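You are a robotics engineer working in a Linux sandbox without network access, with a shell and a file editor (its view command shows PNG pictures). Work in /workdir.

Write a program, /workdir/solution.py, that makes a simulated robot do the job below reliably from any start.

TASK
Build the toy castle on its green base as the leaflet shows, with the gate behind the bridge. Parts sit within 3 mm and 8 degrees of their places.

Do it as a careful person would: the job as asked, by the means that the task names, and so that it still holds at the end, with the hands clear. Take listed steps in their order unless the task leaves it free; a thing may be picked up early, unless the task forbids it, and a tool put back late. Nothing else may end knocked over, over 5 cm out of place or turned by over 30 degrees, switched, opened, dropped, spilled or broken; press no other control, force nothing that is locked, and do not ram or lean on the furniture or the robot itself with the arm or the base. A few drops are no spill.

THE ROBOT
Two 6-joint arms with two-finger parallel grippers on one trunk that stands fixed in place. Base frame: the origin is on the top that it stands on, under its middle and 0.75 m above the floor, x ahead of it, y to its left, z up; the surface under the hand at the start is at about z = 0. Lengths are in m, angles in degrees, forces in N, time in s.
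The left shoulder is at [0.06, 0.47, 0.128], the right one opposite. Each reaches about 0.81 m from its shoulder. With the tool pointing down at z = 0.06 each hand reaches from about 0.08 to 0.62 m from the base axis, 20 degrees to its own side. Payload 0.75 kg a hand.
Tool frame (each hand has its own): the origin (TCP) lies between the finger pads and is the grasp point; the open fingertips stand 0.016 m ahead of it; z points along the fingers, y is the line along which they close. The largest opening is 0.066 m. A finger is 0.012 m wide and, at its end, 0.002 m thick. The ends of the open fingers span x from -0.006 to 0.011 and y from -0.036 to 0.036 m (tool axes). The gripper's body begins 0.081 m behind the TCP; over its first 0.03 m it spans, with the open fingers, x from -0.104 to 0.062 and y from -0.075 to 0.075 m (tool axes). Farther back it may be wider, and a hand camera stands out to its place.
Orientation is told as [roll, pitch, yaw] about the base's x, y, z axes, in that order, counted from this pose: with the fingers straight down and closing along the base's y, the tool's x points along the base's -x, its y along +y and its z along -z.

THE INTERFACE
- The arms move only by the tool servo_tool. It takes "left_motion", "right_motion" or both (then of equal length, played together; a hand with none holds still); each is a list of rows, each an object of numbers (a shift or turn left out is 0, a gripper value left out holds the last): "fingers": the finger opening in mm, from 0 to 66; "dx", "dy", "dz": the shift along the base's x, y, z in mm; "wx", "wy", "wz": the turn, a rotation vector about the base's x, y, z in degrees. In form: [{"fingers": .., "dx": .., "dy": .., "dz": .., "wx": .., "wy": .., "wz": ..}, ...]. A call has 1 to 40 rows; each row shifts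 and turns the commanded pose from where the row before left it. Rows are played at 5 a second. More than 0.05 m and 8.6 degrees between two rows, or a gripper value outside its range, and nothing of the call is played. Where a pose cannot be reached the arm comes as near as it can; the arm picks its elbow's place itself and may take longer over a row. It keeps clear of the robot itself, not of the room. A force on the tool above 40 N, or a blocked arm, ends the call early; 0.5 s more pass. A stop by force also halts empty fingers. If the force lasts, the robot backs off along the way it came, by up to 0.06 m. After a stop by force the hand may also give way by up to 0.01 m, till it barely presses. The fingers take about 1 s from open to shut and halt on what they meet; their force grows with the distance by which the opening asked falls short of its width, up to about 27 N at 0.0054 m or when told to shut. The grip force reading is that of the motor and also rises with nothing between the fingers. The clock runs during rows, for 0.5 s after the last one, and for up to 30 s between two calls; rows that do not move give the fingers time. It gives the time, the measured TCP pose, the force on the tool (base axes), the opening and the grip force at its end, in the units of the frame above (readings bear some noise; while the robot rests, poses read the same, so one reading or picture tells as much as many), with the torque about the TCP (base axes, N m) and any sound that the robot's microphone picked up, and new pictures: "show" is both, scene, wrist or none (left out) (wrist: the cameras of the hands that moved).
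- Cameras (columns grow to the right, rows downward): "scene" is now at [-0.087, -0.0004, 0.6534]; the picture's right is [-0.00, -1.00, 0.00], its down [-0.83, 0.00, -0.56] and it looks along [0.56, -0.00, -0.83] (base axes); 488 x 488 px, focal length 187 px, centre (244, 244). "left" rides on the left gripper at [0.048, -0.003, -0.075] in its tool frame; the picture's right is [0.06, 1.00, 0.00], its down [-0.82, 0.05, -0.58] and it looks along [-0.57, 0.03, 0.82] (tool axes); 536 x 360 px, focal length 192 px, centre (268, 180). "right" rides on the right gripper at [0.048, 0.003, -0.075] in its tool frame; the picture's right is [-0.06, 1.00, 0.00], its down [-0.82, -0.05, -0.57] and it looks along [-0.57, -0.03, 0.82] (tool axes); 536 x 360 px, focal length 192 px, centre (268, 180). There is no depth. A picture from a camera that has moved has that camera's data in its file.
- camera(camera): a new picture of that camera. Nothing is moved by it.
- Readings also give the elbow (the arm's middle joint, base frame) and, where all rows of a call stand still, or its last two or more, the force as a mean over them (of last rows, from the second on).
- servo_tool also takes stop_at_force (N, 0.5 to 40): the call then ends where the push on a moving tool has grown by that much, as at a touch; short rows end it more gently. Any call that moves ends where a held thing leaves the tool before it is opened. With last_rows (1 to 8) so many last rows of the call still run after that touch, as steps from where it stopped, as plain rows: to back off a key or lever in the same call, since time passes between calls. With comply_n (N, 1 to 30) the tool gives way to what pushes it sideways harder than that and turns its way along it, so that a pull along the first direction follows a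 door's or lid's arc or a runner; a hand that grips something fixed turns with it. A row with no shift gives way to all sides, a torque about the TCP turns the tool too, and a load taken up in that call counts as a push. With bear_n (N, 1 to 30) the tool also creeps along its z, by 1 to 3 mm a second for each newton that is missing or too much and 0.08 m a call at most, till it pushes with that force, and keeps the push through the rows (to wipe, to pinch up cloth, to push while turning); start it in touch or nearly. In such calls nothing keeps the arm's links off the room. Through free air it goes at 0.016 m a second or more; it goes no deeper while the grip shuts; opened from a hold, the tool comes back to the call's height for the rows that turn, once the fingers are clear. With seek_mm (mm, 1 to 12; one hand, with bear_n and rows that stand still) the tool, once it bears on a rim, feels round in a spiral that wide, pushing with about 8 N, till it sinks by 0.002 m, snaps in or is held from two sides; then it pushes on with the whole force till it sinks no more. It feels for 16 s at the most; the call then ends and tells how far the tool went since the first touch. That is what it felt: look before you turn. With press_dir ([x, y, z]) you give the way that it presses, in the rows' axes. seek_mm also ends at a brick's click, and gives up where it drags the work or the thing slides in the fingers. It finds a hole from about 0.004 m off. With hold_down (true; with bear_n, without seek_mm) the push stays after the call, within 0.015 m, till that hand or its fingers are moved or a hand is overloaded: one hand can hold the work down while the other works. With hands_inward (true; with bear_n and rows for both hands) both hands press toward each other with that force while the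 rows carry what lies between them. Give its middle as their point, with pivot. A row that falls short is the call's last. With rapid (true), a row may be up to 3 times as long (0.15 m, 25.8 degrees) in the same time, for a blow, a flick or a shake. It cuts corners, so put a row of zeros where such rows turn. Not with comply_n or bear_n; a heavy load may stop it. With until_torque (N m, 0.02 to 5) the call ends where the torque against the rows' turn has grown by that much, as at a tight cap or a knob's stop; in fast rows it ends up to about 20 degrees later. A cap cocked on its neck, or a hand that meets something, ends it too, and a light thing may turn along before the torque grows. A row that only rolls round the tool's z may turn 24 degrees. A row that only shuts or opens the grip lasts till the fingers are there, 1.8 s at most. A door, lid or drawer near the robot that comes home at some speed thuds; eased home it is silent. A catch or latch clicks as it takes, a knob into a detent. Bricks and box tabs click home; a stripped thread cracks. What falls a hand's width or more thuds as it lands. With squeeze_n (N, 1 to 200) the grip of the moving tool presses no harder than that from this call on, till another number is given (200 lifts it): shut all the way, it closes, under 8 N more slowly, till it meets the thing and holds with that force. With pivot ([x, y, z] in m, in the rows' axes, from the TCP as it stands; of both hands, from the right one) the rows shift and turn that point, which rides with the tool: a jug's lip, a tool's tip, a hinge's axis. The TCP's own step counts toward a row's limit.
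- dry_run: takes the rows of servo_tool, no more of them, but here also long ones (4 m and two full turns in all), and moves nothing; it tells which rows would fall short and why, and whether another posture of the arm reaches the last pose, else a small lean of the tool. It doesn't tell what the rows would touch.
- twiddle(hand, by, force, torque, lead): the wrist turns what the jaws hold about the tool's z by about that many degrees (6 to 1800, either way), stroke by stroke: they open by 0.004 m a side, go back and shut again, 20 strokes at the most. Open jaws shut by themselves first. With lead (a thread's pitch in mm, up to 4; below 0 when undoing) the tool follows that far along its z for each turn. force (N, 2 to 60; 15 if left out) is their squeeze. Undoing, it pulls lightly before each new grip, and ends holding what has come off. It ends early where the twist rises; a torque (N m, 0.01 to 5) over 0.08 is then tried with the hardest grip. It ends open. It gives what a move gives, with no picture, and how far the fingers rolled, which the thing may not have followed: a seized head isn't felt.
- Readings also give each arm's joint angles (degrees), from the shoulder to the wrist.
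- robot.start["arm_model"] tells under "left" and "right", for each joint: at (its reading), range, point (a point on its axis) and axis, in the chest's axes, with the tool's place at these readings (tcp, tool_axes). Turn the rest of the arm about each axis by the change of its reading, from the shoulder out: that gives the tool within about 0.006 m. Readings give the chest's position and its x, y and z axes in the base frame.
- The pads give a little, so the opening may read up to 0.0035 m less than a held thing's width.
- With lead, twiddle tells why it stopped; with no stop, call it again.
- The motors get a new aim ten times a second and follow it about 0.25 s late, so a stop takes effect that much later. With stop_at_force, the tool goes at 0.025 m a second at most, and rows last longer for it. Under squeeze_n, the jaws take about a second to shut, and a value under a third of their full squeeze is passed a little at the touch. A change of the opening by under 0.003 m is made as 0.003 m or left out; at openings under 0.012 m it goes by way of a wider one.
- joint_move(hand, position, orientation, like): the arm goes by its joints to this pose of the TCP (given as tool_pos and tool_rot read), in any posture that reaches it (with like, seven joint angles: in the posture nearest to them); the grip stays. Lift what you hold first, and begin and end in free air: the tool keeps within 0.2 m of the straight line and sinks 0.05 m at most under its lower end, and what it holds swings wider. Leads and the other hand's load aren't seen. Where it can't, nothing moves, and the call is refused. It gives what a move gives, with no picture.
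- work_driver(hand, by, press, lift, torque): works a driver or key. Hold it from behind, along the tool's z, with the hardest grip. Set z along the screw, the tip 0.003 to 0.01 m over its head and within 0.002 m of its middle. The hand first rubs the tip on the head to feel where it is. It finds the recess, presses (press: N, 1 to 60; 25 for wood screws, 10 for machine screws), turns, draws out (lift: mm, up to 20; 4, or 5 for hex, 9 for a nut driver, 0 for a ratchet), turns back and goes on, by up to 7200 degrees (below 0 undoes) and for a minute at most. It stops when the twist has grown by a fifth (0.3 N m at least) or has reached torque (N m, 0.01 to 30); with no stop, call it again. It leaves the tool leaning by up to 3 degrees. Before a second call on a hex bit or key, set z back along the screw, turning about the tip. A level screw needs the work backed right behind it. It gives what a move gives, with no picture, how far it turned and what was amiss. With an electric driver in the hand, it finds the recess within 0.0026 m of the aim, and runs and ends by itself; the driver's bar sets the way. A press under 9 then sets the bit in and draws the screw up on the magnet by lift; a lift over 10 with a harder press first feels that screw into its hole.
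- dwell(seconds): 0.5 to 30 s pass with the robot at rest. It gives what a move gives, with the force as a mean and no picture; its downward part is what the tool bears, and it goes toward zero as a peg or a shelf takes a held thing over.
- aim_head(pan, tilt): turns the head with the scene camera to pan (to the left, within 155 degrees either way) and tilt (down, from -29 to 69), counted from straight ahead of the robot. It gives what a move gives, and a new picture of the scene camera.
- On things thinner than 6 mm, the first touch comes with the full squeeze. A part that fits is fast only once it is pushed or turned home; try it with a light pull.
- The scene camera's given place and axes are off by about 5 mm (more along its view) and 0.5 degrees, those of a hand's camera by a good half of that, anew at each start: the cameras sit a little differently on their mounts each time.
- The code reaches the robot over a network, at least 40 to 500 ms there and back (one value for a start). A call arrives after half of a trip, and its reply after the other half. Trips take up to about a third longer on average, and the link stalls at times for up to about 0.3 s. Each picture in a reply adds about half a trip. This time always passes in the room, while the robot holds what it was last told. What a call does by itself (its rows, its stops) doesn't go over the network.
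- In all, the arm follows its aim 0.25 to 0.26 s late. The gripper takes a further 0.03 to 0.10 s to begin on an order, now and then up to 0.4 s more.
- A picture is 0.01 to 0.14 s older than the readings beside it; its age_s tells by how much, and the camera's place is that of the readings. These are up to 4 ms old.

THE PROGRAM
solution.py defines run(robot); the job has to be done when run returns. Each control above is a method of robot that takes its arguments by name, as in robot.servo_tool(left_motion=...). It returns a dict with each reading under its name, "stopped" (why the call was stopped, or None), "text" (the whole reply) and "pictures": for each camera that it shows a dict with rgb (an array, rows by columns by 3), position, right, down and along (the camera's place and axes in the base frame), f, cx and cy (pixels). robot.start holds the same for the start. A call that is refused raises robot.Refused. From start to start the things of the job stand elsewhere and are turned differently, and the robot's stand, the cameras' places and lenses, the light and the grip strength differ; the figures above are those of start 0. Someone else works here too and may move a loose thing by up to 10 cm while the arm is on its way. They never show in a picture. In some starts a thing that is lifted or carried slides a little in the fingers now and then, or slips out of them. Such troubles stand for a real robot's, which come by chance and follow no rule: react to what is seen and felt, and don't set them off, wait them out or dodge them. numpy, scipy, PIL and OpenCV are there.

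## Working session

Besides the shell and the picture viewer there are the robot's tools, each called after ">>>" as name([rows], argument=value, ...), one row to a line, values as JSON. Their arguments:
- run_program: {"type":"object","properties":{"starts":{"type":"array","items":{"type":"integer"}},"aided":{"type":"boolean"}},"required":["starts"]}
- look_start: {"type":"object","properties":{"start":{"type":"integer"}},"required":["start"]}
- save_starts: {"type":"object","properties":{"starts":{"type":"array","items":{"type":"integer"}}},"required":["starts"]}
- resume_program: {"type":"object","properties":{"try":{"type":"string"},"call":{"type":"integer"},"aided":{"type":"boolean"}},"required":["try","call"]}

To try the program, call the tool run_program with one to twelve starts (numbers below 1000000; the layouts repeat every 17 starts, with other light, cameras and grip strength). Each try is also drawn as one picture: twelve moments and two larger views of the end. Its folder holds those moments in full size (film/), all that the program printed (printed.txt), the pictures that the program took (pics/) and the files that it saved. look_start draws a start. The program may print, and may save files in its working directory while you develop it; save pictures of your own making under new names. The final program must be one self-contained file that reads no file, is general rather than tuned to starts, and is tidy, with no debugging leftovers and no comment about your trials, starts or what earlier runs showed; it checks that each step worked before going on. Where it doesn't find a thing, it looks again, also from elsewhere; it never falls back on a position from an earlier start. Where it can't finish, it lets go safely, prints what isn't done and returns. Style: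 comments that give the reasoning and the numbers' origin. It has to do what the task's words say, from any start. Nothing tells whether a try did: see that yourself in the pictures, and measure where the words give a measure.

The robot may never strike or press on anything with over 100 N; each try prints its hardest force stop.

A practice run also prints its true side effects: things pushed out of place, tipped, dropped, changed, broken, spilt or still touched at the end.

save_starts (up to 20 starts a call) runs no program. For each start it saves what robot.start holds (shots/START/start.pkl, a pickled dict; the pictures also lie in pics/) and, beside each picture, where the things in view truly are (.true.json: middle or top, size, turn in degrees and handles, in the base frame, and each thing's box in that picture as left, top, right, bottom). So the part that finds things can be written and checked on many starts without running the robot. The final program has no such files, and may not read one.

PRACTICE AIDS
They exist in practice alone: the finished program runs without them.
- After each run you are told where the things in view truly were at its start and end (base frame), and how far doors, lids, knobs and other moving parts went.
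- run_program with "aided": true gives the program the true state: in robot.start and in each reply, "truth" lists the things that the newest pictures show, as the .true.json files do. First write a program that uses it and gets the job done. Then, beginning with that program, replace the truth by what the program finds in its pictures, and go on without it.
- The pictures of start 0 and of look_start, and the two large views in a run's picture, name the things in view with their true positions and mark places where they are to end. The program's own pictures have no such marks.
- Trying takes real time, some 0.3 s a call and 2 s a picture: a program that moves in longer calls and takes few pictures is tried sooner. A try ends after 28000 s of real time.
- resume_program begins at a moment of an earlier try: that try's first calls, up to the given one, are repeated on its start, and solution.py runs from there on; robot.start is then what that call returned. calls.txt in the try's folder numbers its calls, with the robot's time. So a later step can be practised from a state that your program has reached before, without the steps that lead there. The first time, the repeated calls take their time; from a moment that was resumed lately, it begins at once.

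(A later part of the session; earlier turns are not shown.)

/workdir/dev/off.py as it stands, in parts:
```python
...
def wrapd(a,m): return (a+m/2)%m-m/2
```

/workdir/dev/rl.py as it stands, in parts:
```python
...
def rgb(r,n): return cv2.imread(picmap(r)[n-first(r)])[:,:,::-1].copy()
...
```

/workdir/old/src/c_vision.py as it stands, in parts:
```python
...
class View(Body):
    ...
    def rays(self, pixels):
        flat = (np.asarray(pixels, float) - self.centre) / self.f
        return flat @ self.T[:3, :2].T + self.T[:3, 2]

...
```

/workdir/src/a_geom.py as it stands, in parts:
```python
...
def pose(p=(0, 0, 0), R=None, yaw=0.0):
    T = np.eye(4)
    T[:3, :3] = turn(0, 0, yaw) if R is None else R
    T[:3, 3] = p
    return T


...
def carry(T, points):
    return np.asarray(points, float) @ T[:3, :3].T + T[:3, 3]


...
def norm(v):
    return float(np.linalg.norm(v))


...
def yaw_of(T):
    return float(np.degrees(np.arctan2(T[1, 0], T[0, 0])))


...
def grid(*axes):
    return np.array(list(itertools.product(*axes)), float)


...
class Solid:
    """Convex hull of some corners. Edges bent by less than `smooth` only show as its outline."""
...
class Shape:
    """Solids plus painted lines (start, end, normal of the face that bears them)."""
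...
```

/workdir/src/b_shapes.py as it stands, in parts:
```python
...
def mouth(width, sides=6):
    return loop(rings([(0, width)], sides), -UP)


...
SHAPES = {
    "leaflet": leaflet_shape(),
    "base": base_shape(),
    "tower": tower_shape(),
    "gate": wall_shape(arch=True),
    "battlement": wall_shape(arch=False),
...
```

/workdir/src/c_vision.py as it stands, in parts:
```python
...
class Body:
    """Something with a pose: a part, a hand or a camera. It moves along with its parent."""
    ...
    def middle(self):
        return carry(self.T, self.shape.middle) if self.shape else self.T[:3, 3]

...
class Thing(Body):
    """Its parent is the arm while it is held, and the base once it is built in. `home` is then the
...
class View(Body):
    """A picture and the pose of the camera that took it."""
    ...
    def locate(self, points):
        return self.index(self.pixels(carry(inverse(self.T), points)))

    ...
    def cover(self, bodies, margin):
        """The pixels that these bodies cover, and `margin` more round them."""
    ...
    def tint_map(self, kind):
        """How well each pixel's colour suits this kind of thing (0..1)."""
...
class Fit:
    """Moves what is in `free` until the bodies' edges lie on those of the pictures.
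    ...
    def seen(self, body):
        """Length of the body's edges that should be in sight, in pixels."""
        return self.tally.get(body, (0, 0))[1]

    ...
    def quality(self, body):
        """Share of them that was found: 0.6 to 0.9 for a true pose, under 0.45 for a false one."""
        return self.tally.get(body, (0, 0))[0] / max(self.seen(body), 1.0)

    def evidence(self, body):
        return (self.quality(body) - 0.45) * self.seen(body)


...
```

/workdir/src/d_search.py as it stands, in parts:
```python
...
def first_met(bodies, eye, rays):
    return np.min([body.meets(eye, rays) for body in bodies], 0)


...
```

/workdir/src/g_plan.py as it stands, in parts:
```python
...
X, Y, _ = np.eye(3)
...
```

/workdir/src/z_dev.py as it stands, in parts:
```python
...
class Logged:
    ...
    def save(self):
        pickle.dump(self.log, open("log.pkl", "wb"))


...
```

```bash
cd /workdir/dev && cat > y8.py <<'E'
"""pennant by colour: error of the best yaw in every view that shows the flag"""
from off import *
from rl import *
def load():
    for f in sorted(glob.glob('/workdir/tmp/flag_036*.pkl')):
        for d in pickle.load(open(f,'rb')):
            if d['truth'] is None: continue
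            im=rgb(d['r'],d['call']); v=View(dict(rgb=im,f=d['f'],cx=d['centre'][0]+.5,cy=d['centre'][1]+.5),d['V'])
            v.hidden=np.unpackbits(d['hidden']).reshape(v.hidden.shape).astype(bool)
            th=Thing('flag',d['T']); others=[Thing(k,T) for k,T in d['others']]
            by=wrapd(yaw_of(d['base'][0])-yaw_of(d['base'][1][0]),360) if d['base'][1] else 0
            err=wrapd(yaw_of(d['T'])-yaw_of(d['truth'])-by,360)
            yield d,v,th,others,err
POLE=Shape(SHAPES['flag'].solids[:3])
PEN=np.array([p for p in grid(np.arange(3,30,1.5),[0],np.arange(48,68,1.5)) if abs(p[2]-58)<(30-p[0])*0.345])
YAWS=np.arange(-180,180,3)
def scores(th,v,others,lo=0.35,full=0.5):
    v.tint_map('flag'); red=np.clip(v.maps['tints'][...,1]/full,0,1)-lo
    red[v.cover([Body(th.T,POLE)],1)]=0
    Ts=[th.T@pose(yaw=y) for y in YAWS]; pts=np.array([carry(T,PEN) for T in Ts]); rays=pts-v.T[:3,3]
    row,col,us=v.locate(pts)
    us&=first_met(others,v.T[:3,3],rays.reshape(-1,3)).reshape(us.shape)==1
    out=[]
    for r,c,u in zip(row,col,us):
        out.append(red.ravel()[np.unique((r*red.shape[1]+c)[u])].sum())
    return np.array(out)
if __name__=='__main__':
    rows=[]
    for d,v,th,others,err in load():
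        s=scores(th,v,others); k=s.argmax(); e=wrapd(err+YAWS[k],360); near=np.abs(wrapd(err+YAWS,360))<9
        far=np.abs(wrapd(err+YAWS,360))>25
        dist=norm(th.middle()-v.T[:3,3]); rows.append((dist,s.max(),s[near].max(),s[far].max(),e,err))
        if abs(e)>12 and s.max()-s[near].max()>4: print(d['r'],d['call'],d['state'],f"dist {dist:.0f} best {s.max():.0f} true {s[near].max():.0f} e {e:.0f} belief {err:.0f}")
    R=np.array(rows); np.save('/workdir/tmp/y8.npy',R)
    for lo,hi in ((0,110),(110,180),(180,260),(260,500)):
        m=(R[:,0]>lo)&(R[:,0]<=hi); print(lo,hi,m.sum(),'margin true-far pct',np.percentile(R[m,2]-R[m,3],[0,5,25,50,75]).round(),'|e|',np.percentile(abs(R[m,4]),[25,50,75,90]).round())
E
python y8.py
```

```text
036_start106 510 built dist 119 best 23 true 7 e 171 belief -0
036_start106 512 built dist 102 best 20 true 7 e 76 belief 1
036_start106 520 built dist 96 best 20 true 0 e 70 belief 1
036_start107 490 built dist 102 best 29 true 12 e 55 belief 1
036_start107 494 built dist 95 best 25 true 1 e 49 belief 1
036_start108 594 built dist 116 best 24 true 12 e -108 belief -0
036_start108 603 built dist 94 best 22 true 18 e 16 belief 1
036_start109 379 loose dist 288 best 32 true 20 e -99 belief -3
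036_start109 503 built dist 114 best 34 true 25 e 177 belief 0
036_start109 506 built dist 100 best 30 true 8 e 54 belief 0
036_start109 514 built dist 96 best 25 true 0 e 51 belief 0
036_start110 525 built dist 111 best 32 true 17 e 176 belief -1
036_start110 527 built dist 102 best 31 true 22 e 16 belief -2
036_start110 532 built dist 95 best 29 true 7 e 68 belief -4
036_start111 509 built dist 120 best 38 true 25 e 171 belief 0
036_start111 518 built dist 100 best 38 true 31 e 13 belief 1
036_start112 492 built dist 120 best 28 true 18 e 173 belief -1
036_start112 495 built dist 106 best 25 true 9 e 72 belief 0
036_start112 500 built dist 97 best 21 true 0 e 63 belief -0
036_start114 117 loose dist 323 best 28 true 22 e -54 belief 0
036_start114 523 built dist 114 best 30 true 11 e 174 belief -0
036_start114 525 built dist 101 best 28 true 13 e 73 belief 1
036_start114 533 built dist 94 best 23 true 0 e 68 belief -1
036_start115 121 loose dist 284 best 33 true 28 e -34 belief -1
036_start115 576 built dist 111 best 44 true 40 e 51 belief -0
036_start115 580 built dist 103 best 25 true 20 e 73 belief 1
036_start115 607 built dist 97 best 24 true 2 e 46 belief 1
0 110 75 margin true-far pct [-25. -22.  -0.   6.  18.] |e| [ 0.  3. 50. 72.]
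110 180 105 margin true-far pct [-19. -10.   0.   1.  22.] |e| [  0.   8.  57. 175.]
180 260 40 margin true-far pct [-3. -0.  2. 25. 33.] |e| [  0.   1.   7. 113.]
260 500 134 margin true-far pct [-12.   0.   0.   0.  14.] |e| [  2.  21. 178. 179.]
```

```bash
cd /workdir/dev && cat > y9.py <<'E'
"""edge evidence for all yaws in every view that shows the flag, and the pennant's tint"""
from y8 import *
half=int(sys.argv[1]); out=[]
for n,(d,v,th,others,err) in enumerate(load()):
    if n%2!=half: continue
    t0=time.process_time(); T0=th.T; res=[]
    if d['state']=='built' and any(k=='roof' and T[2,3]>125 for k,T in d['others']) and norm(th.middle()-v.T[:3,3])<125: continue
    for y in range(0,360,6):
        th.T=T0@pose(yaw=y-err); fit=Fit([v],[th],{th:(0.7,0.7,0.3,0.3,0.3,6)},others,(2.5,2))
        pts=carry(th.T,PEN); row,col,us=v.locate(pts); us&=first_met(others+[Body(th.T,POLE)],v.T[:3,3],pts-v.T[:3,3])==1
        tint=v.tint_map('flag')[row,col].astype(float)
        res.append((wrapd(yaw_of(th.T)-yaw_of(T0)+err,360),fit.evidence(th),fit.seen(th),us.mean(),(tint*us).sum()/max(us.sum(),1)))
    out.append(dict(r=d['r'],call=d['call'],state=d['state'],dist=norm(th.middle()-v.T[:3,3]),res=np.array(res),err=err,t=time.process_time()-t0))
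pickle.dump(out,open(f'/workdir/tmp/y9_{half}.pkl','wb'))
E
export OMP_NUM_THREADS=1 OPENBLAS_NUM_THREADS=1; (python y9.py 0 & python y9.py 1; wait); cat > y10.py <<'E'
import pickle,numpy as np
D=sorted(sum((pickle.load(open(f'/workdir/tmp/y9_{h}.pkl','rb')) for h in (0,1)),[]),key=lambda d:(d['r'],d['call']))
print(len(D),np.mean([d['t'] for d in D]))
for name,f in dict(plain=lambda R:R[:,1],veto=lambda R:R[:,1]-0.3*R[:,2]*R[:,3]*(1-R[:,4]),veto2=lambda R:R[:,1]+0.3*R[:,2]*R[:,3]*(R[:,4]-0.45)).items():
    print(name)
    rows=[]
    for d in D:
        R=d['res']; s=f(R); ok=abs(R[:,0])<6; far=abs(R[:,0])>20
        rows.append((d['dist'],s[ok].max()-s[far].max(),R[0,2],s[ok].max()-s[abs(R[:,0])>150].max()))
        if name!='plain' and rows[-1][1]<-12: print('  ',d['r'],d['call'],d['state'],np.round(rows[-1]),R[far][s[far].argmax()].round(2),R[0].round(2))
    rows=np.array(rows)
    for lo,hi in ((0,110),(110,180),(180,260),(260,330),(330,500)):
        m=(rows[:,0]>lo)&(rows[:,0]<=hi); print(lo,hi,m.sum(),'margin',np.percentile(rows[m,1],[0,5,25,50,75]).round(),'rel',np.percentile(rows[m,1]/np.maximum(rows[m,2],30),[0,5,25,50,75]).round(2),'vs opposite',np.percentile(rows[m,3],[0,5,25,50,75]).round())
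E
python y10.py
```

```text
300 0.3983230624566666
plain
0 110 48 margin [-15. -10.   9.  18.  25.] rel [-0.08 -0.04  0.02  0.04  0.06] vs opposite [-7. -0. 31. 49. 65.]
110 180 78 margin [-18. -12.  -2.   4.  25.] rel [-0.59 -0.36 -0.05  0.03  0.07] vs opposite [-18. -11.   0.  17.  32.]
180 260 41 margin [-12. -10.   0.  10.  15.] rel [-0.11 -0.09  0.    0.07  0.12] vs opposite [-8. -5.  4. 16. 28.]
260 330 55 margin [-22.  -8.  -3.   0.   9.] rel [-0.22 -0.12 -0.06  0.    0.08] vs opposite [-22.  -7.  -0.   2.  18.]
330 500 78 margin [-33. -15.  -6.  -3.   2.] rel [-0.41 -0.22 -0.12 -0.06  0.04] vs opposite [-27. -15.  -5.  -1.   7.]
veto
   036_start107 426 held [ 87. -19. 423.  62.] [ 25.34 152.73 379.59   0.     0.  ] [-4.2000e-01  1.6998e+02  4.2273e+02  7.1000e-01  6.0000e-01]
   036_start107 428 held [ 87. -15. 425.  69.] [ 25.23 152.19 366.16   0.     0.  ] [-5.0000e-02  1.7292e+02  4.2528e+02  7.1000e-01  6.0000e-01]
   036_start107 435 held [ 87. -23. 419.  61.] [ 25.5  140.19 369.     0.     0.  ] [-1.3000e-01  1.5422e+02  4.1937e+02  7.1000e-01  5.8000e-01]
   036_start108 588 built [428. -14.  56. -14.] [179.82  28.37  74.33   0.     0.  ] [-0.93 15.64 55.95  1.    0.63]
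   036_start108 617 built [310. -27. 100. -27.] [-173.97   53.13  136.02    0.      0.  ] [ -0.18  30.57 100.2    1.     0.84]
   036_start109 439 loose [ 86. -31. 534.  63.] [ 30.51 159.06 455.76   0.     0.  ] [-5.0000e-01  1.8265e+02  5.3418e+02  8.0000e-01  5.8000e-01]
   036_start109 444 held [ 87. -31. 444.  47.] [ 23.75 148.1  392.29   0.     0.  ] [ -1.08 164.94 444.09   0.71   0.47]
   036_start109 446 held [ 87. -32. 448.  52.] [ 23.97 155.23 392.98   0.     0.  ] [ -1.23 171.37 447.76   0.71   0.49]
   036_start109 449 held [ 87. -25. 447.  57.] [ 24.47 142.7  388.99   0.     0.  ] [ -0.81 166.35 446.98   0.71   0.49]
   036_start110 408 loose [444. -14.  35. -12.] [-132.39   17.06   44.52    0.      0.  ] [-0.91  2.67 34.94  0.    0.  ]
   036_start110 424 loose [113. -12. 125. -11.] [-61.23  58.37 153.69   0.     0.  ] [ -0.28  43.3  124.95   0.     0.  ]
   036_start110 453 loose [ 94. -26. 434.  48.] [ 25.74 145.86 412.7    0.     0.  ] [8.0000e-02 1.4862e+02 4.3375e+02 7.1000e-01 6.9000e-01]
   036_start111 454 held [ 91. -22. 427.  64.] [ 24.33 136.28 362.9    0.     0.  ] [ -0.48 153.04 427.39   0.71   0.57]
   036_start111 498 built [328. -13.  74. -13.] [-173.67   34.14   84.86    0.      0.  ] [-0.09 22.58 73.55  1.    0.91]
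   036_start112 424 held [ 86. -15. 394.  43.] [-20.22 134.02 385.07   0.     0.  ] [3.2000e-01 1.5737e+02 3.9387e+02 5.4000e-01 4.0000e-01]
   036_start112 426 held [ 87. -16. 423.  19.] [-21.22 135.15 387.45   0.     0.  ] [7.1000e-01 1.5941e+02 4.2256e+02 5.4000e-01 4.1000e-01]
   036_start115 188 loose [380. -29.  84. -29.] [-1.7998e+02  5.2650e+01  1.2236e+02  2.0000e-02  2.0000e-01] [-4.000e-02  2.625e+01  8.398e+01  1.000e+00  8.800e-01]
   036_start115 192 loose [367. -26. 103. -26.] [179.95  66.74 145.42   0.     0.  ] [-1.0000e-02  3.2790e+01  1.0268e+02  1.0000e+00  9.3000e-01]
   036_start115 197 loose [363. -30. 114. -30.] [179.93  68.1  157.69   0.     0.  ] [3.0000e-02 4.1000e+01 1.1352e+02 1.0000e+00 9.3000e-01]
   036_start115 200 loose [363. -30. 117. -30.] [-179.88   68.28  149.4     0.      0.  ] [-1.0000e-02  3.9800e+01  1.1732e+02  1.0000e+00  9.7000e-01]
   036_start115 202 loose [363. -25. 116. -25.] [1.7400e+02 6.4300e+01 1.5345e+02 2.0000e-02 4.7000e-01] [-8.0000e-02  3.8110e+01  1.1639e+02  1.0000e+00  9.7000e-01]
   036_start115 429 loose [ 80. -33. 488. -33.] [-168.54  112.01  429.26    0.      0.  ] [ -1.02 127.15 488.13   1.     0.67]
   036_start115 437 held [ 79. -60. 379. -60.] [-168.1   101.48  317.58    0.      0.  ] [ -1.1   99.12 378.57   0.92   0.45]
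   036_start115 439 held [ 80. -50. 377. -50.] [-167.78  105.87  333.33    0.      0.  ] [  0.62 111.44 376.68   0.98   0.5 ]
   036_start115 448 held [ 81. -45. 401. -45.] [-168.02   97.97  325.59    0.      0.  ] [  0.94 111.83 400.99   0.99   0.5 ]
   036_start115 507 held [ 78. -19. 367. -19.] [-155.35  101.5   357.05    0.      0.  ] [  0.75 112.73 367.34   0.67   0.59]
0 110 48 margin [-60. -41. -19.  -7.  -1.] rel [-0.16 -0.1  -0.05 -0.02 -0.  ] vs opposite [-60. -41.  16.  56.  64.]
110 180 78 margin [-12.  -7.  -2.  12.  24.] rel [-0.29 -0.18 -0.03  0.07  0.13] vs opposite [-11.  -3.   0.  19.  31.]
180 260 41 margin [-12. -10.   0.  10.  21.] rel [-0.1  -0.09  0.    0.08  0.14] vs opposite [-7. -1.  8. 19. 47.]
260 330 55 margin [-27.  -8.  -3.   0.  12.] rel [-0.27 -0.12 -0.06  0.    0.08] vs opposite [-27.  -8.  -0.   3.  29.]
330 500 78 margin [-30. -25.  -7.  -3.   2.] rel [-0.41 -0.25 -0.14 -0.06  0.04] vs opposite [-30. -25.  -5.  -2.  10.]
veto2
   036_start107 366 loose [198. -13. 100.  32.] [-29.93  43.74 110.54   0.58   0.97] [ 0.21 35.94 99.75  0.28  0.98]
   036_start108 514 loose [ 93. -25. 356. -25.] [-169.24   69.33  435.61    1.      0.99] [-4.0000e-01  1.1724e+02  3.5645e+02  2.2000e-01  1.8000e-01]
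   036_start110 408 loose [444. -14.  35. -12.] [-132.39   17.06   44.52    0.      0.  ] [-0.91  2.67 34.94  0.    0.  ]
   036_start110 424 loose [113. -12. 125. -11.] [-61.23  58.37 153.69   0.     0.  ] [ -0.28  43.3  124.95   0.     0.  ]
   036_start112 418 loose [ 86. -67. 457. -67.] [167.11 134.28 558.42   1.     1.  ] [4.0000e-01 1.6678e+02 4.5681e+02 4.7000e-01 3.3000e-01]
   036_start112 426 held [ 87. -19. 423. -19.] [162.8  135.11 463.27   1.     0.74] [7.1000e-01 1.5941e+02 4.2256e+02 5.4000e-01 4.1000e-01]
   036_start115 188 loose [380. -15.  84. -15.] [-1.7998e+02  5.2650e+01  1.2236e+02  2.0000e-02  2.0000e-01] [-4.000e-02  2.625e+01  8.398e+01  1.000e+00  8.800e-01]
   036_start115 530 loose [ 97. -31. 415. -31.] [162.25 140.98 457.64   1.     0.92] [4.1000e-01 1.6662e+02 4.1527e+02 5.4000e-01 4.5000e-01]
0 110 48 margin [-67. -23.  14.  28.  40.] rel [-0.15 -0.07  0.04  0.07  0.1 ] vs opposite [-67. -23.  22.  47.  80.]
110 180 78 margin [-12.  -8.  -1.  15.  42.] rel [-0.38 -0.26 -0.03  0.1   0.16] vs opposite [-11.  -6.   0.  18.  64.]
180 260 41 margin [-13. -10.  13.  22.  31.] rel [-0.13 -0.09  0.08  0.16  0.22] vs opposite [-7. -5. 19. 35. 53.]
260 330 55 margin [-11.  -8.  -2.   0.  14.] rel [-0.17 -0.1  -0.05  0.    0.11] vs opposite [-11.  -6.   0.   3.  40.]
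330 500 78 margin [-15. -11.  -5.  -2.   5.] rel [-0.41 -0.2  -0.1  -0.03  0.09] vs opposite [-15. -10.  -4.   1.  17.]
```

```bash
cd /workdir/dev && cat > y11.py <<'E'
"""pennant's colour by area, for all yaws, next to the edge evidence"""
from y8 import *
PENNANT=Shape(SHAPES['flag'].solids[3:])
D={(d['r'],d['call']):d for h in (0,1) for d in pickle.load(open(f'/workdir/tmp/y9_{h}.pkl','rb'))}
out=[]
for d,v,th,others,err in load():
    e=D.get((d['r'],d['call'])); t0=time.process_time()
    v.tint_map('flag'); red=v.maps['tints'][...,1]; dist=norm(th.middle()-v.T[:3,3])
    free=~(v.hidden|v.cover([Body(th.T,POLE)]+[o for o in others if o.kind!='base' and norm(o.middle()-v.T[:3,3])<dist],1))
    H=[]
    for y in range(0,360,3):
        m=v.cover([Body(th.T@pose(yaw=y-err),PENNANT)],0)&free
        H.append(np.histogram(red[m],np.r_[-9,np.arange(0,0.85,0.05),9])[0])
    out.append(dict(r=d['r'],call=d['call'],state=d['state'],dist=dist,H=np.array(H),res=e and e['res'],t=time.process_time()-t0))
pickle.dump(out,open('/workdir/tmp/y11.pkl','wb'))
E
python y11.py; cat > y12.py <<'E'
import pickle,numpy as np
D=pickle.load(open('/workdir/tmp/y11.pkl','rb')); print(len(D),np.mean([d['t'] for d in D]))
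mid=np.r_[-0.05,np.arange(0.025,0.8,0.05),0.9]; Y=(np.arange(0,360,3)+180)%360-180
for name,w in dict(a=np.interp(mid,[0.05,0.2,0.45,0.6],[-1,0,0,1]),b=np.interp(mid,[0.05,0.2,0.6],[-1,0,1]),c=np.interp(mid,[0.05,0.15,0.4,0.6],[-1,0,0.2,1])).items():
    print(name); rows=[]
    for d in D:
        s=d['H']@w; ok=abs(Y)<7; far=abs(Y)>20
        rows.append((d['dist'],s[ok].max()-s[far].max(),s[ok].max()-s[abs(Y)>150].max(),s[0]-s.max(),s[ok].max()))
        if rows[-1][1]<-15: print('  ',d['r'],d['call'],d['state'],np.round(rows[-1]),Y[s.argmax()])
    rows=np.array(rows)
    for lo,hi in ((0,110),(110,180),(180,260),(260,330),(330,500)):
        m=(rows[:,0]>lo)&(rows[:,0]<=hi); print(lo,hi,m.sum(),'margin',np.percentile(rows[m,1],[0,5,25,50,75]).round(),'vs opposite',np.percentile(rows[m,2],[0,5,25,50,75]).round(),'true-best',np.percentile(rows[m,3],[0,5,25,50]).round())
E
python y12.py
```

```text
354 0.03786346312146894
a
   036_start106 510 built [119. -38. 431. -89. 430.] -87
   036_start108 594 built [116. -21. 521. -96. 521.] -78
   036_start109 444 held [ 87. -21. -21. -73. -21.] 18
   036_start109 446 held [ 87. -16. -16. -54. -16.] 18
   036_start109 449 held [ 87. -18. -18. -69. -18.] 18
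   036_start109 514 built [  96. -185.  -93. -185.    1.] 42
0 110 75 margin [-185.  -14.   -1.    0.   49.] vs opposite [-93. -14.  -0.   2. 424.] true-best [-185.  -77.  -34.  -20.]
110 180 105 margin [-38.  -0.   0.  23. 121.] vs opposite [  -7.    0.    0.  131. 1415.] true-best [-121.  -74.  -12.   -0.]
180 260 40 margin [ 0.  0. 18. 42. 65.] vs opposite [  0.   0.  48.  76. 136.] true-best [-9. -6. -1.  0.]
260 330 54 margin [-6.  0.  0.  5. 23.] vs opposite [ -6.   0.   0.  17. 124.] true-best [-11.  -6.  -2.   0.]
330 500 80 margin [-13.  -1.   0.   0.   9.] vs opposite [-13.  -0.   0.   0.  29.] true-best [-23.  -6.  -2.   0.]
b
   036_start106 510 built [ 119.  -77.   71. -128.  431.] -87
   036_start106 512 built [102. -39. 121. -69. 470.] 21
   036_start106 520 built [  96. -634. -252. -634.    0.] 69
   036_start107 428 held [ 87. -33.  86. -45.  86.] -141
   036_start107 435 held [ 87. -25.  77. -36.  77.] -138
   036_start107 487 built [ 114.  -91. 1037. -153. 1268.] -24
   036_start107 490 built [ 102.  -80.  283. -153.  528.] 15
   036_start107 494 built [  95. -509. -101. -513.   38.] 48
   036_start107 500 built [ 141. -183.  253. -249.  301.] -60
   036_start108 594 built [ 116. -154.  354. -235.  529.] -93
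   036_start108 609 built [139. -67. 167. -74. 158.] -45
   036_start109 503 built [ 114.  -93.  377. -127.  813.] -45
   036_start109 506 built [ 100. -300.   31. -385.  493.] 54
   036_start109 514 built [  96. -754. -272. -754.    1.] 51
   036_start109 520 built [ 139. -157.  224. -281.  278.] -69
   036_start110 525 built [ 111.  -75.  272. -151.  832.] -33
   036_start110 532 built [  95. -425.  -75. -476.  367.] 63
   036_start110 538 built [ 144. -117.  259. -117.  295.] -60
   036_start111 509 built [ 120. -145.  427. -256.  942.] -60
   036_start111 524 built [ 153. -225.  193. -225.  239.] -54
   036_start112 492 built [ 120.  -55.  372. -118.  745.] -60
   036_start112 495 built [ 106. -114.  123. -150.  430.] 66
   036_start112 500 built [  97. -626. -142. -626.    0.] 60
   036_start112 505 built [150. -39. 298. -46. 325.] -45
   036_start114 523 built [ 114. -130.   44. -167.  503.] -90
   036_start114 525 built [101. -37. 205. -96. 703.] 18
   036_start114 533 built [  94. -814. -289. -814.    0.] 66
   036_start115 607 built [  97. -340.   37. -348.  109.] 45
   036_start115 612 built [ 143. -179.  266. -282.  297.] -66
0 110 75 margin [-814. -544.   -4.   14.  128.] vs opposite [-289. -114.    8.   88.  384.] true-best [-814. -547.  -56.  -24.]
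110 180 105 margin [-225. -142.    0.   12.  103.] vs opposite [  -6.    0.    0.   83. 1462.] true-best [-282. -213.  -16.    0.]
180 260 40 margin [ 0.  0. 23. 51. 73.] vs opposite [  0.   0.  57.  83. 149.] true-best [-12.  -5.  -1.   0.]
260 330 54 margin [-0.  0.  0.  7. 31.] vs opposite [ -0.   0.   0.  23. 133.] true-best [-10.  -5.  -2.   0.]
330 500 80 margin [-13.  -0.   0.   0.  13.] vs opposite [-13.  -0.   0.   0.  35.] true-best [-23.  -5.  -1.   0.]
c
   036_start106 510 built [ 119.  -59.  245. -110.  431.] -87
   036_start106 512 built [102. -21. 259. -39. 454.] 21
   036_start106 520 built [  96. -311. -126. -311.    0.] 69
   036_start107 428 held [ 87. -20.  41. -31.  41.] -141
   036_start107 494 built [  95. -196.  -25. -198.   32.] 45
   036_start108 594 built [ 116.  -99.  438. -177.  525.] -84
   036_start109 503 built [114. -26. 414. -40. 726.] -24
   036_start109 506 built [ 100.  -20.  137. -169.  474.] 18
   036_start109 514 built [  96. -443. -169. -444.    1.] 51
   036_start110 525 built [111. -29. 564. -98. 808.] -33
   036_start110 532 built [ 95. -24. 133. -98. 322.] 18
   036_start111 509 built [ 120.  -27.  730. -141.  935.] -15
   036_start111 524 built [153. -35. 201. -35. 228.] -54
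   036_start112 495 built [106. -36. 255. -77. 408.] 18
   036_start112 500 built [  97. -296.  -63. -296.    0.] 60
   036_start114 523 built [114. -55. 285. -83. 493.] -81
   036_start114 533 built [  94. -357. -123. -357.    0.] 66
   036_start115 607 built [ 97. -84.  74. -87. 102.] 42
0 110 75 margin [-443. -226.    0.   13.   72.] vs opposite [-169.  -37.   10.   47.  400.] true-best [-444. -227.  -36.  -20.]
110 180 105 margin [-99. -27.   0.  16. 111.] vs opposite [-1.000e+00  0.000e+00  0.000e+00  1.530e+02  1.448e+03] true-best [-177.  -96.  -13.    0.]
180 260 40 margin [ 0.  0. 20. 49. 71.] vs opposite [  0.   0.  56.  81. 146.] true-best [-11.  -4.  -0.   0.]
260 330 54 margin [-1.  0.  0.  6. 29.] vs opposite [ -1.   0.   0.  22. 130.] true-best [-8. -4. -1.  0.]
330 500 80 margin [-13.  -0.   0.   0.  11.] vs opposite [-13.  -0.   0.   0.  33.] true-best [-23.  -4.  -1.   0.]
```

```bash
cd /workdir/dev && cat > y12.py <<'E'
import pickle,numpy as np
D=pickle.load(open('/workdir/tmp/y11.pkl','rb'))
mid=np.r_[-0.05,np.arange(0.025,0.8,0.05),0.9]; Y=(np.arange(0,360,3)+180)%360-180
for d in D:
    if d['state']!='built' and d['dist']<100 and d['r'][-3:] in ('109','112','107'): print(d['r'],d['call'],d['H'][0])
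for knees in ([0.05,0.2,0.45,0.6],[0.03,0.12,0.45,0.6],[0.03,0.15,0.5,0.65]):
    w=np.interp(mid,knees,[-1,0,0,1]); print(knees)
    for state,lo,hi in (('loose',0,110),('held',0,130),('loose',110,180),('loose',180,280),('loose',280,500),('built',130,260)):
        S=[d['H']@w for d in D if d['state']==state and lo<d['dist']<=hi]
        false=np.array([s.max()-s[abs(Y)<7].max() for s in S])
        print(' ',state,lo,hi,len(S),'false',np.sort(false)[-4:].round(),end=' | ')
        for wrong in (15,-15,30,90,180):
            g=np.array([(s.max()-s[abs((Y-wrong+180)%360-180)<7].max()) for s in S]); e=np.array([abs(Y[s.argmax()]) for s in S])
            print(f'{wrong}: {np.mean(g>30):.2f}/{np.mean((g>30)&(e<10)):.2f}',end=' ')
        print()
E
python y12.py
```

```text
036_start107 421 [  1   4  24  20  14  15  15  16  47 208  26   0   0   0   0   0   0   0]
036_start107 426 [  0   1  16  21  12  51 134  84  67  24   0   0   0   0   0   0   0   0]
036_start107 428 [  0   1  14  17   7  54 119 128  70   0   0   0   0   0   0   0   0   0]
036_start107 435 [  0   2  12  20  18  72 118  88  82   0   0   0   0   0   0   0   0   0]
036_start109 439 [  0   1   7  15  16  14  30  45  74 157 131   8   0   0   0   0   0   0]
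036_start109 444 [  0  10  29  28 151 113  84  69   0   0   0   0   0   0   0   0   0   0]
036_start109 446 [  0   9  15  26 114 137  91  74   0   0   0   0   0   0   0   0   0   0]
036_start109 449 [  0  11  23  33 132 122  99  64   0   0   0   0   0   0   0   0   0   0]
036_start112 418 [11  4  9 24 38 75  0  0  0  0  0  0  0  0  0  0  0  0]
036_start112 424 [  0  21  33  61 114   3   0   0   0   0   0   0   0   0   0   0   0   0]
036_start112 426 [ 0  5 26 91 85  3  0  0  0  0  0  0  0  0  0  0  0  0]
036_start112 432 [  0  16  28  22 105  34   0   0   0   0   0   0   0   0   0   0   0   0]
[0.05, 0.2, 0.45, 0.6]
  loose 0 110 12 false [0. 0. 4. 5.] | 15: 0.33/0.17 -15: 0.75/0.67 30: 0.42/0.25 90: 0.92/0.67 180: 0.92/0.67 
  held 0 130 35 false [14. 16. 18. 21.] | 15: 0.37/0.20 -15: 0.83/0.57 30: 0.49/0.31 90: 1.00/0.57 180: 1.00/0.57 
  loose 110 180 25 false [0. 0. 0. 7.] | 15: 0.68/0.64 -15: 0.76/0.72 30: 0.76/0.72 90: 0.84/0.80 180: 0.72/0.72 
  loose 180 280 34 false [0. 0. 0. 2.] | 15: 0.35/0.35 -15: 0.35/0.35 30: 0.59/0.59 90: 0.59/0.59 180: 0.74/0.71 
  loose 280 500 98 false [ 4.  6.  6. 13.] | 15: 0.09/0.07 -15: 0.05/0.04 30: 0.32/0.29 90: 0.41/0.38 180: 0.44/0.41 
  built 130 260 69 false [0. 0. 0. 0.] | 15: 0.52/0.49 -15: 0.51/0.49 30: 0.80/0.72 90: 0.72/0.65 180: 0.67/0.65 
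[0.03, 0.12, 0.45, 0.6]
  loose 0 110 12 false [0. 0. 0. 0.] | 15: 0.33/0.17 -15: 0.75/0.75 30: 0.42/0.25 90: 0.92/0.75 180: 0.92/0.75 
  held 0 130 35 false [0. 1. 1. 8.] | 15: 0.37/0.20 -15: 0.83/0.80 30: 0.49/0.31 90: 1.00/0.80 180: 1.00/0.80 
  loose 110 180 25 false [0. 0. 0. 1.] | 15: 0.68/0.64 -15: 0.72/0.68 30: 0.76/0.72 90: 0.84/0.80 180: 0.72/0.72 
  loose 180 280 34 false [0. 0. 0. 1.] | 15: 0.29/0.29 -15: 0.35/0.35 30: 0.59/0.59 90: 0.59/0.59 180: 0.74/0.74 
  loose 280 500 98 false [ 2.  2.  3. 12.] | 15: 0.08/0.07 -15: 0.04/0.04 30: 0.33/0.30 90: 0.42/0.38 180: 0.46/0.44 
  built 130 260 69 false [0. 0. 0. 0.] | 15: 0.48/0.45 -15: 0.51/0.51 30: 0.81/0.75 90: 0.72/0.67 180: 0.67/0.65 
[0.03, 0.15, 0.5, 0.65]
  loose 0 110 12 false [0. 0. 0. 2.] | 15: 0.33/0.17 -15: 0.75/0.75 30: 0.42/0.25 90: 0.92/0.75 180: 0.92/0.75 
  held 0 130 35 false [ 2.  2.  3. 10.] | 15: 0.37/0.20 -15: 0.83/0.60 30: 0.49/0.31 90: 1.00/0.60 180: 1.00/0.60 
  loose 110 180 25 false [0. 1. 1. 2.] | 15: 0.68/0.56 -15: 0.72/0.60 30: 0.76/0.64 90: 0.84/0.72 180: 0.72/0.68 
  loose 180 280 34 false [0. 0. 0. 1.] | 15: 0.29/0.29 -15: 0.35/0.35 30: 0.59/0.59 90: 0.59/0.59 180: 0.74/0.71 
  loose 280 500 98 false [ 3.  3.  4. 13.] | 15: 0.08/0.07 -15: 0.05/0.04 30: 0.32/0.29 90: 0.41/0.37 180: 0.44/0.41 
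  built 130 260 69 false [0. 0. 0. 3.] | 15: 0.49/0.46 -15: 0.46/0.43 30: 0.80/0.71 90: 0.72/0.64 180: 0.67/0.64 
```

```bash
cd /workdir && sed -n 95,224p src/a_geom.py
```

```text
def grid(*axes):
    return np.array(list(itertools.product(*axes)), float)


def span(half, step):
    return np.arange(-(half // step), half // step + 1) * step


# ---------------------------------------------------------------------------------------------
# Shapes: unions of convex solids, with points along their edges to look for in the pictures.
# ---------------------------------------------------------------------------------------------

class Solid:
    """Convex hull of some corners. Edges bent by less than `smooth` only show as its outline."""

    def __init__(self, corners, smooth=0.0):
        self.corners, self.smooth = np.asarray(corners, float), smooth
        planes = []
        for plane in ConvexHull(self.corners).equations:
            if not any(np.allclose(plane, known, atol=1e-5) for known in planes):
                planes.append(plane)
        self.planes = np.array(planes)
        self.middle = (self.corners.min(0) + self.corners.max(0)) / 2
        self.radius = np.linalg.norm(self.corners - self.middle, axis=1).max()

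    def distance(self, points):
        """Signed distance, exact in front of a face and a little short near edges."""
        return (points @ self.planes[:, :3].T + self.planes[:, 3]).max(-1)

    def edges(self):
        on = np.abs(self.corners @ self.planes[:, :3].T + self.planes[:, 3]) < 1e-4
        for i, j in itertools.combinations(range(len(self.corners)), 2):
            faces = np.flatnonzero(on[i] & on[j])
            if len(faces) == 2:
                left, right = self.planes[faces, :3]
                soft = left @ right > np.cos(np.radians(self.smooth))
                yield self.corners[i], self.corners[j], left, right, soft


class Shape:
    """Solids plus painted lines (start, end, normal of the face that bears them)."""

    def __init__(self, solids, lines=(), spacing=2.0):
        self.solids = solids
        lines = np.array(lines, float).reshape(-1, 3, 3)
        self.corners = np.vstack([s.corners for s in solids] or list(lines[:, :2]))
        self.middle = (self.corners.min(0) + self.corners.max(0)) / 2
        self.radius = np.linalg.norm(self.corners - self.middle, axis=1).max()
        edges = [edge for solid in solids for edge in solid.edges()]
        edges += [(a, b, n, n, False) for a, b, n in lines]
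        rows = []
        for k, (a, b, left, right, soft) in enumerate(edges):
            count = max(1, round(norm(b - a) / spacing))
            for share in (np.arange(count) + 0.5) / count:
                rows.append([*(a + share * (b - a)), *(b - a) / count, *left, *right, soft, k])
        rows = np.array(rows)
        # Probe a small circle round each point. Where solids meet flush, or the point is buried,
        # there is no edge to see; elsewhere the free probes tell the way out of the material.
        along = unit(rows[:, 3:6])
        angles = np.radians(np.arange(24) * 15 + 4)[:, None, None]
        circle = np.cos(angles) * rows[:, 6:9] + np.sin(angles) * np.cross(along, rows[:, 6:9])
        free = self.distance(rows[:, :3] + 0.1 * circle) > 0
        painted = (rows[:, 6:9] == rows[:, 9:12]).all(1)
        real = (free.sum(0) > 1) & ((free.sum(0) != 12) | painted)
        rows = rows[real]
        self.points, self.steps = rows[:, :3], rows[:, 3:6]
        self.left, self.right = rows[:, 6:9], rows[:, 9:12]
        self.soft, self.edge = rows[:, 12] > 0, rows[:, 13].astype(int)
        self.out = unit((circle * free[..., None]).sum(0) + 1e-3 * circle[0])[real]
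        # A thinner set of points for clearances, and some inside for the colour and the balance.
        skin = np.vstack([self.corners, self.points])
        self.skin = skin[np.unique(skin // 4, axis=0, return_index=True)[1]]
        cloud = np.random.default_rng(0).uniform(self.corners.min(0), self.corners.max(0), (4000, 3))
        self.inside = cloud[self.distance(cloud) < 0]

    def distance(self, points):
        distance = np.full(points.shape[:-1], np.inf)
        for solid in self.solids:
            distance = np.minimum(distance, solid.distance(points))
        return distance

    def meets(self, eye, rays):
        """At which share of each line from the eye to eye + ray it meets the shape; 1 if it does not."""
        shares, ways = np.ones(len(rays)), unit(rays)
        for solid in self.solids:
            to = solid.middle - eye
            near = np.flatnonzero(to @ to - np.maximum(ways @ to, 0) ** 2 < solid.radius ** 2)
            if near.size:
                rate = rays[near] @ solid.planes[:, :3].T
                rate[rate == 0] = 1e-12
                t = -(solid.planes[:, :3] @ eye + solid.planes[:, 3]) / rate
                enters, leaves = np.where(rate < 0, t, 0).max(1), np.where(rate > 0, t, 1).min(1, initial=1)
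                shares[near] = np.minimum(shares[near], np.where(enters < leaves, enters, 1))
        return shares


def rings(levels, sides, at=(0, 0)):
    """Corners of regular polygons given as (z, width); the first corner points along x."""
    angles = np.arange(sides) * 2 * np.pi / sides
    stretch = 1 / np.cos(np.pi / 6) if sides == 6 else 1.0  # hexagons are measured across flats
    return [(at[0] + stretch * width / 2 * np.cos(a), at[1] + stretch * width / 2 * np.sin(a), z)
            for z, width in levels for a in angles]


def hexagon(*levels, at=(0, 0)):
    return Solid(rings(levels, 6, at))


def cylinder(*levels, at=(0, 0)):
    return Solid(rings(levels, 16, at), 30)


def box(xs, ys, zs):
    return Solid(grid(xs, ys, zs))


def polyline(points, normal):
    return [(a, b, normal) for a, b in zip(points[:-1], points[1:])]
import os, time, pickle  #DEV
np.set_printoptions(precision=2, suppress=True, linewidth=170)  #DEV
DEV = {"call": 0, "time": 0.0, "truth": [], "snapshot": lambda job: None}  #DEV
def trace(*words, level=1):  #DEV
    if os.environ.get("TRACE") is None: print(f"{DEV['call']:4d} {DEV['time']:6.1f}", *words, file=open("trace.txt", "a")) if level < 3 else None  #DEV
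    elif level <= int(os.environ["TRACE"]): print(f"{DEV['call']:4d}", *words)  #DEV
def versus(thing):  #DEV
    ts = [T for k, T in DEV["truth"] if k == thing.kind]  #DEV
    if not ts: return ""  #DEV
    T = min(ts, key=lambda T: norm(T[:3, 3] - thing.T[:3, 3]))  #DEV
    m = {"gate": 180, "battlement": 180, "bridge": 180, "keep": 60, "turret": 60, "roof": 60}.get(thing.kind, 360)  #DEV
    return "(%.1f %.1f %.1f | %.1f)" % (*(thing.T[:3, 3] - T[:3, 3]), (yaw_of(thing.T) - yaw_of(T) + m / 2) % m - m / 2)  #DEV
```

```bash
cd /workdir/dev && cat > y13.py <<'E'
"""flag's yaw from the edges, with the pennant's edges as they are or as an outline only"""
from y8 import *
old=SHAPES['flag']; soft=Shape([*old.solids[:3],Solid(old.solids[3].corners,180)],mouth(7.2,12),1.0)
shape=(old,soft)[int(sys.argv[1])]; rows=[]
for d,v,th,others,err in load():
    dist=norm(th.middle()-v.T[:3,3])
    if d['state']=='built' and dist<130: continue
    th.shape=shape; T0=th.T; res=[]
    for y in (-18,-12,-6,0,6,12,18):
        th.T=T0@pose(yaw=y-err); fit=Fit([v],[th],{th:(1.5,1.5,1.5,1,1,3)},others)
        res.append((fit.evidence(th),wrapd(yaw_of(th.T)-yaw_of(T0)+err,360),fit.quality(th),fit.seen(th)))
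    th.T=T0@pose(yaw=180-err); fit=Fit([v],[th],{th:(1.5,1.5,1.5,1,1,3)},others)
    if res[3][3]>35: rows.append((dist,max(res)[1],res[3][1],res[3][2],res[3][3],fit.quality(th),d['state']=='held'))
R=np.array(rows)
for lo,hi in ((0,110),(110,180),(180,280),(280,500)):
    m=(R[:,0]>lo)&(R[:,0]<=hi); p=lambda x,q:np.percentile(x,q).round(2)
    print(sys.argv[1],lo,hi,m.sum(),'best-of-7 |e|',p(abs(R[m,1]),[50,75,90,100]),'from true',p(abs(R[m,2]),[50,90,100]),'q',p(R[m,3],[0,10,50]),'q wrong',p(R[m,5],[10,50,90]))
E
export OMP_NUM_THREADS=1 OPENBLAS_NUM_THREADS=1; (python y13.py 0 > ../tmp/o0 & python y13.py 1 > ../tmp/o1; wait); cat ../tmp/o0 ../tmp/o1
```

```text
0 0 110 47 best-of-7 |e| [ 0.69  1.43 12.89 17.73] from true [0.43 1.19 3.18] q [0.72 0.76 0.82] q wrong [0.55 0.64 0.7 ]
0 110 180 53 best-of-7 |e| [ 0.75  1.47  6.37 18.34] from true [0.37 1.   1.8 ] q [0.67 0.72 0.78] q wrong [0.5  0.64 0.72]
0 180 280 49 best-of-7 |e| [ 3.3   5.44 11.96 18.99] from true [0.26 0.87 1.54] q [0.7  0.73 0.81] q wrong [0.53 0.63 0.78]
0 280 500 91 best-of-7 |e| [ 5.98 11.88 17.79 18.14] from true [0.15 0.52 1.34] q [0.42 0.64 0.78] q wrong [0.41 0.67 0.85]
1 0 110 47 best-of-7 |e| [ 0.82  1.39 12.89 17.73] from true [0.43 1.25 2.32] q [0.73 0.78 0.82] q wrong [0.6  0.68 0.73]
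1 110 180 53 best-of-7 |e| [ 0.73  1.51  3.17 18.34] from true [0.44 1.22 1.53] q [0.65 0.74 0.8 ] q wrong [0.5  0.59 0.69]
1 180 280 49 best-of-7 |e| [ 1.56  4.36 10.95 18.1 ] from true [0.6  1.21 2.31] q [0.74 0.77 0.84] q wrong [0.5  0.6  0.78]
1 280 500 91 best-of-7 |e| [ 4.38  9.42 12.24 18.24] from true [0.19 0.9  1.7 ] q [0.49 0.67 0.79] q wrong [0.43 0.67 0.85]
```

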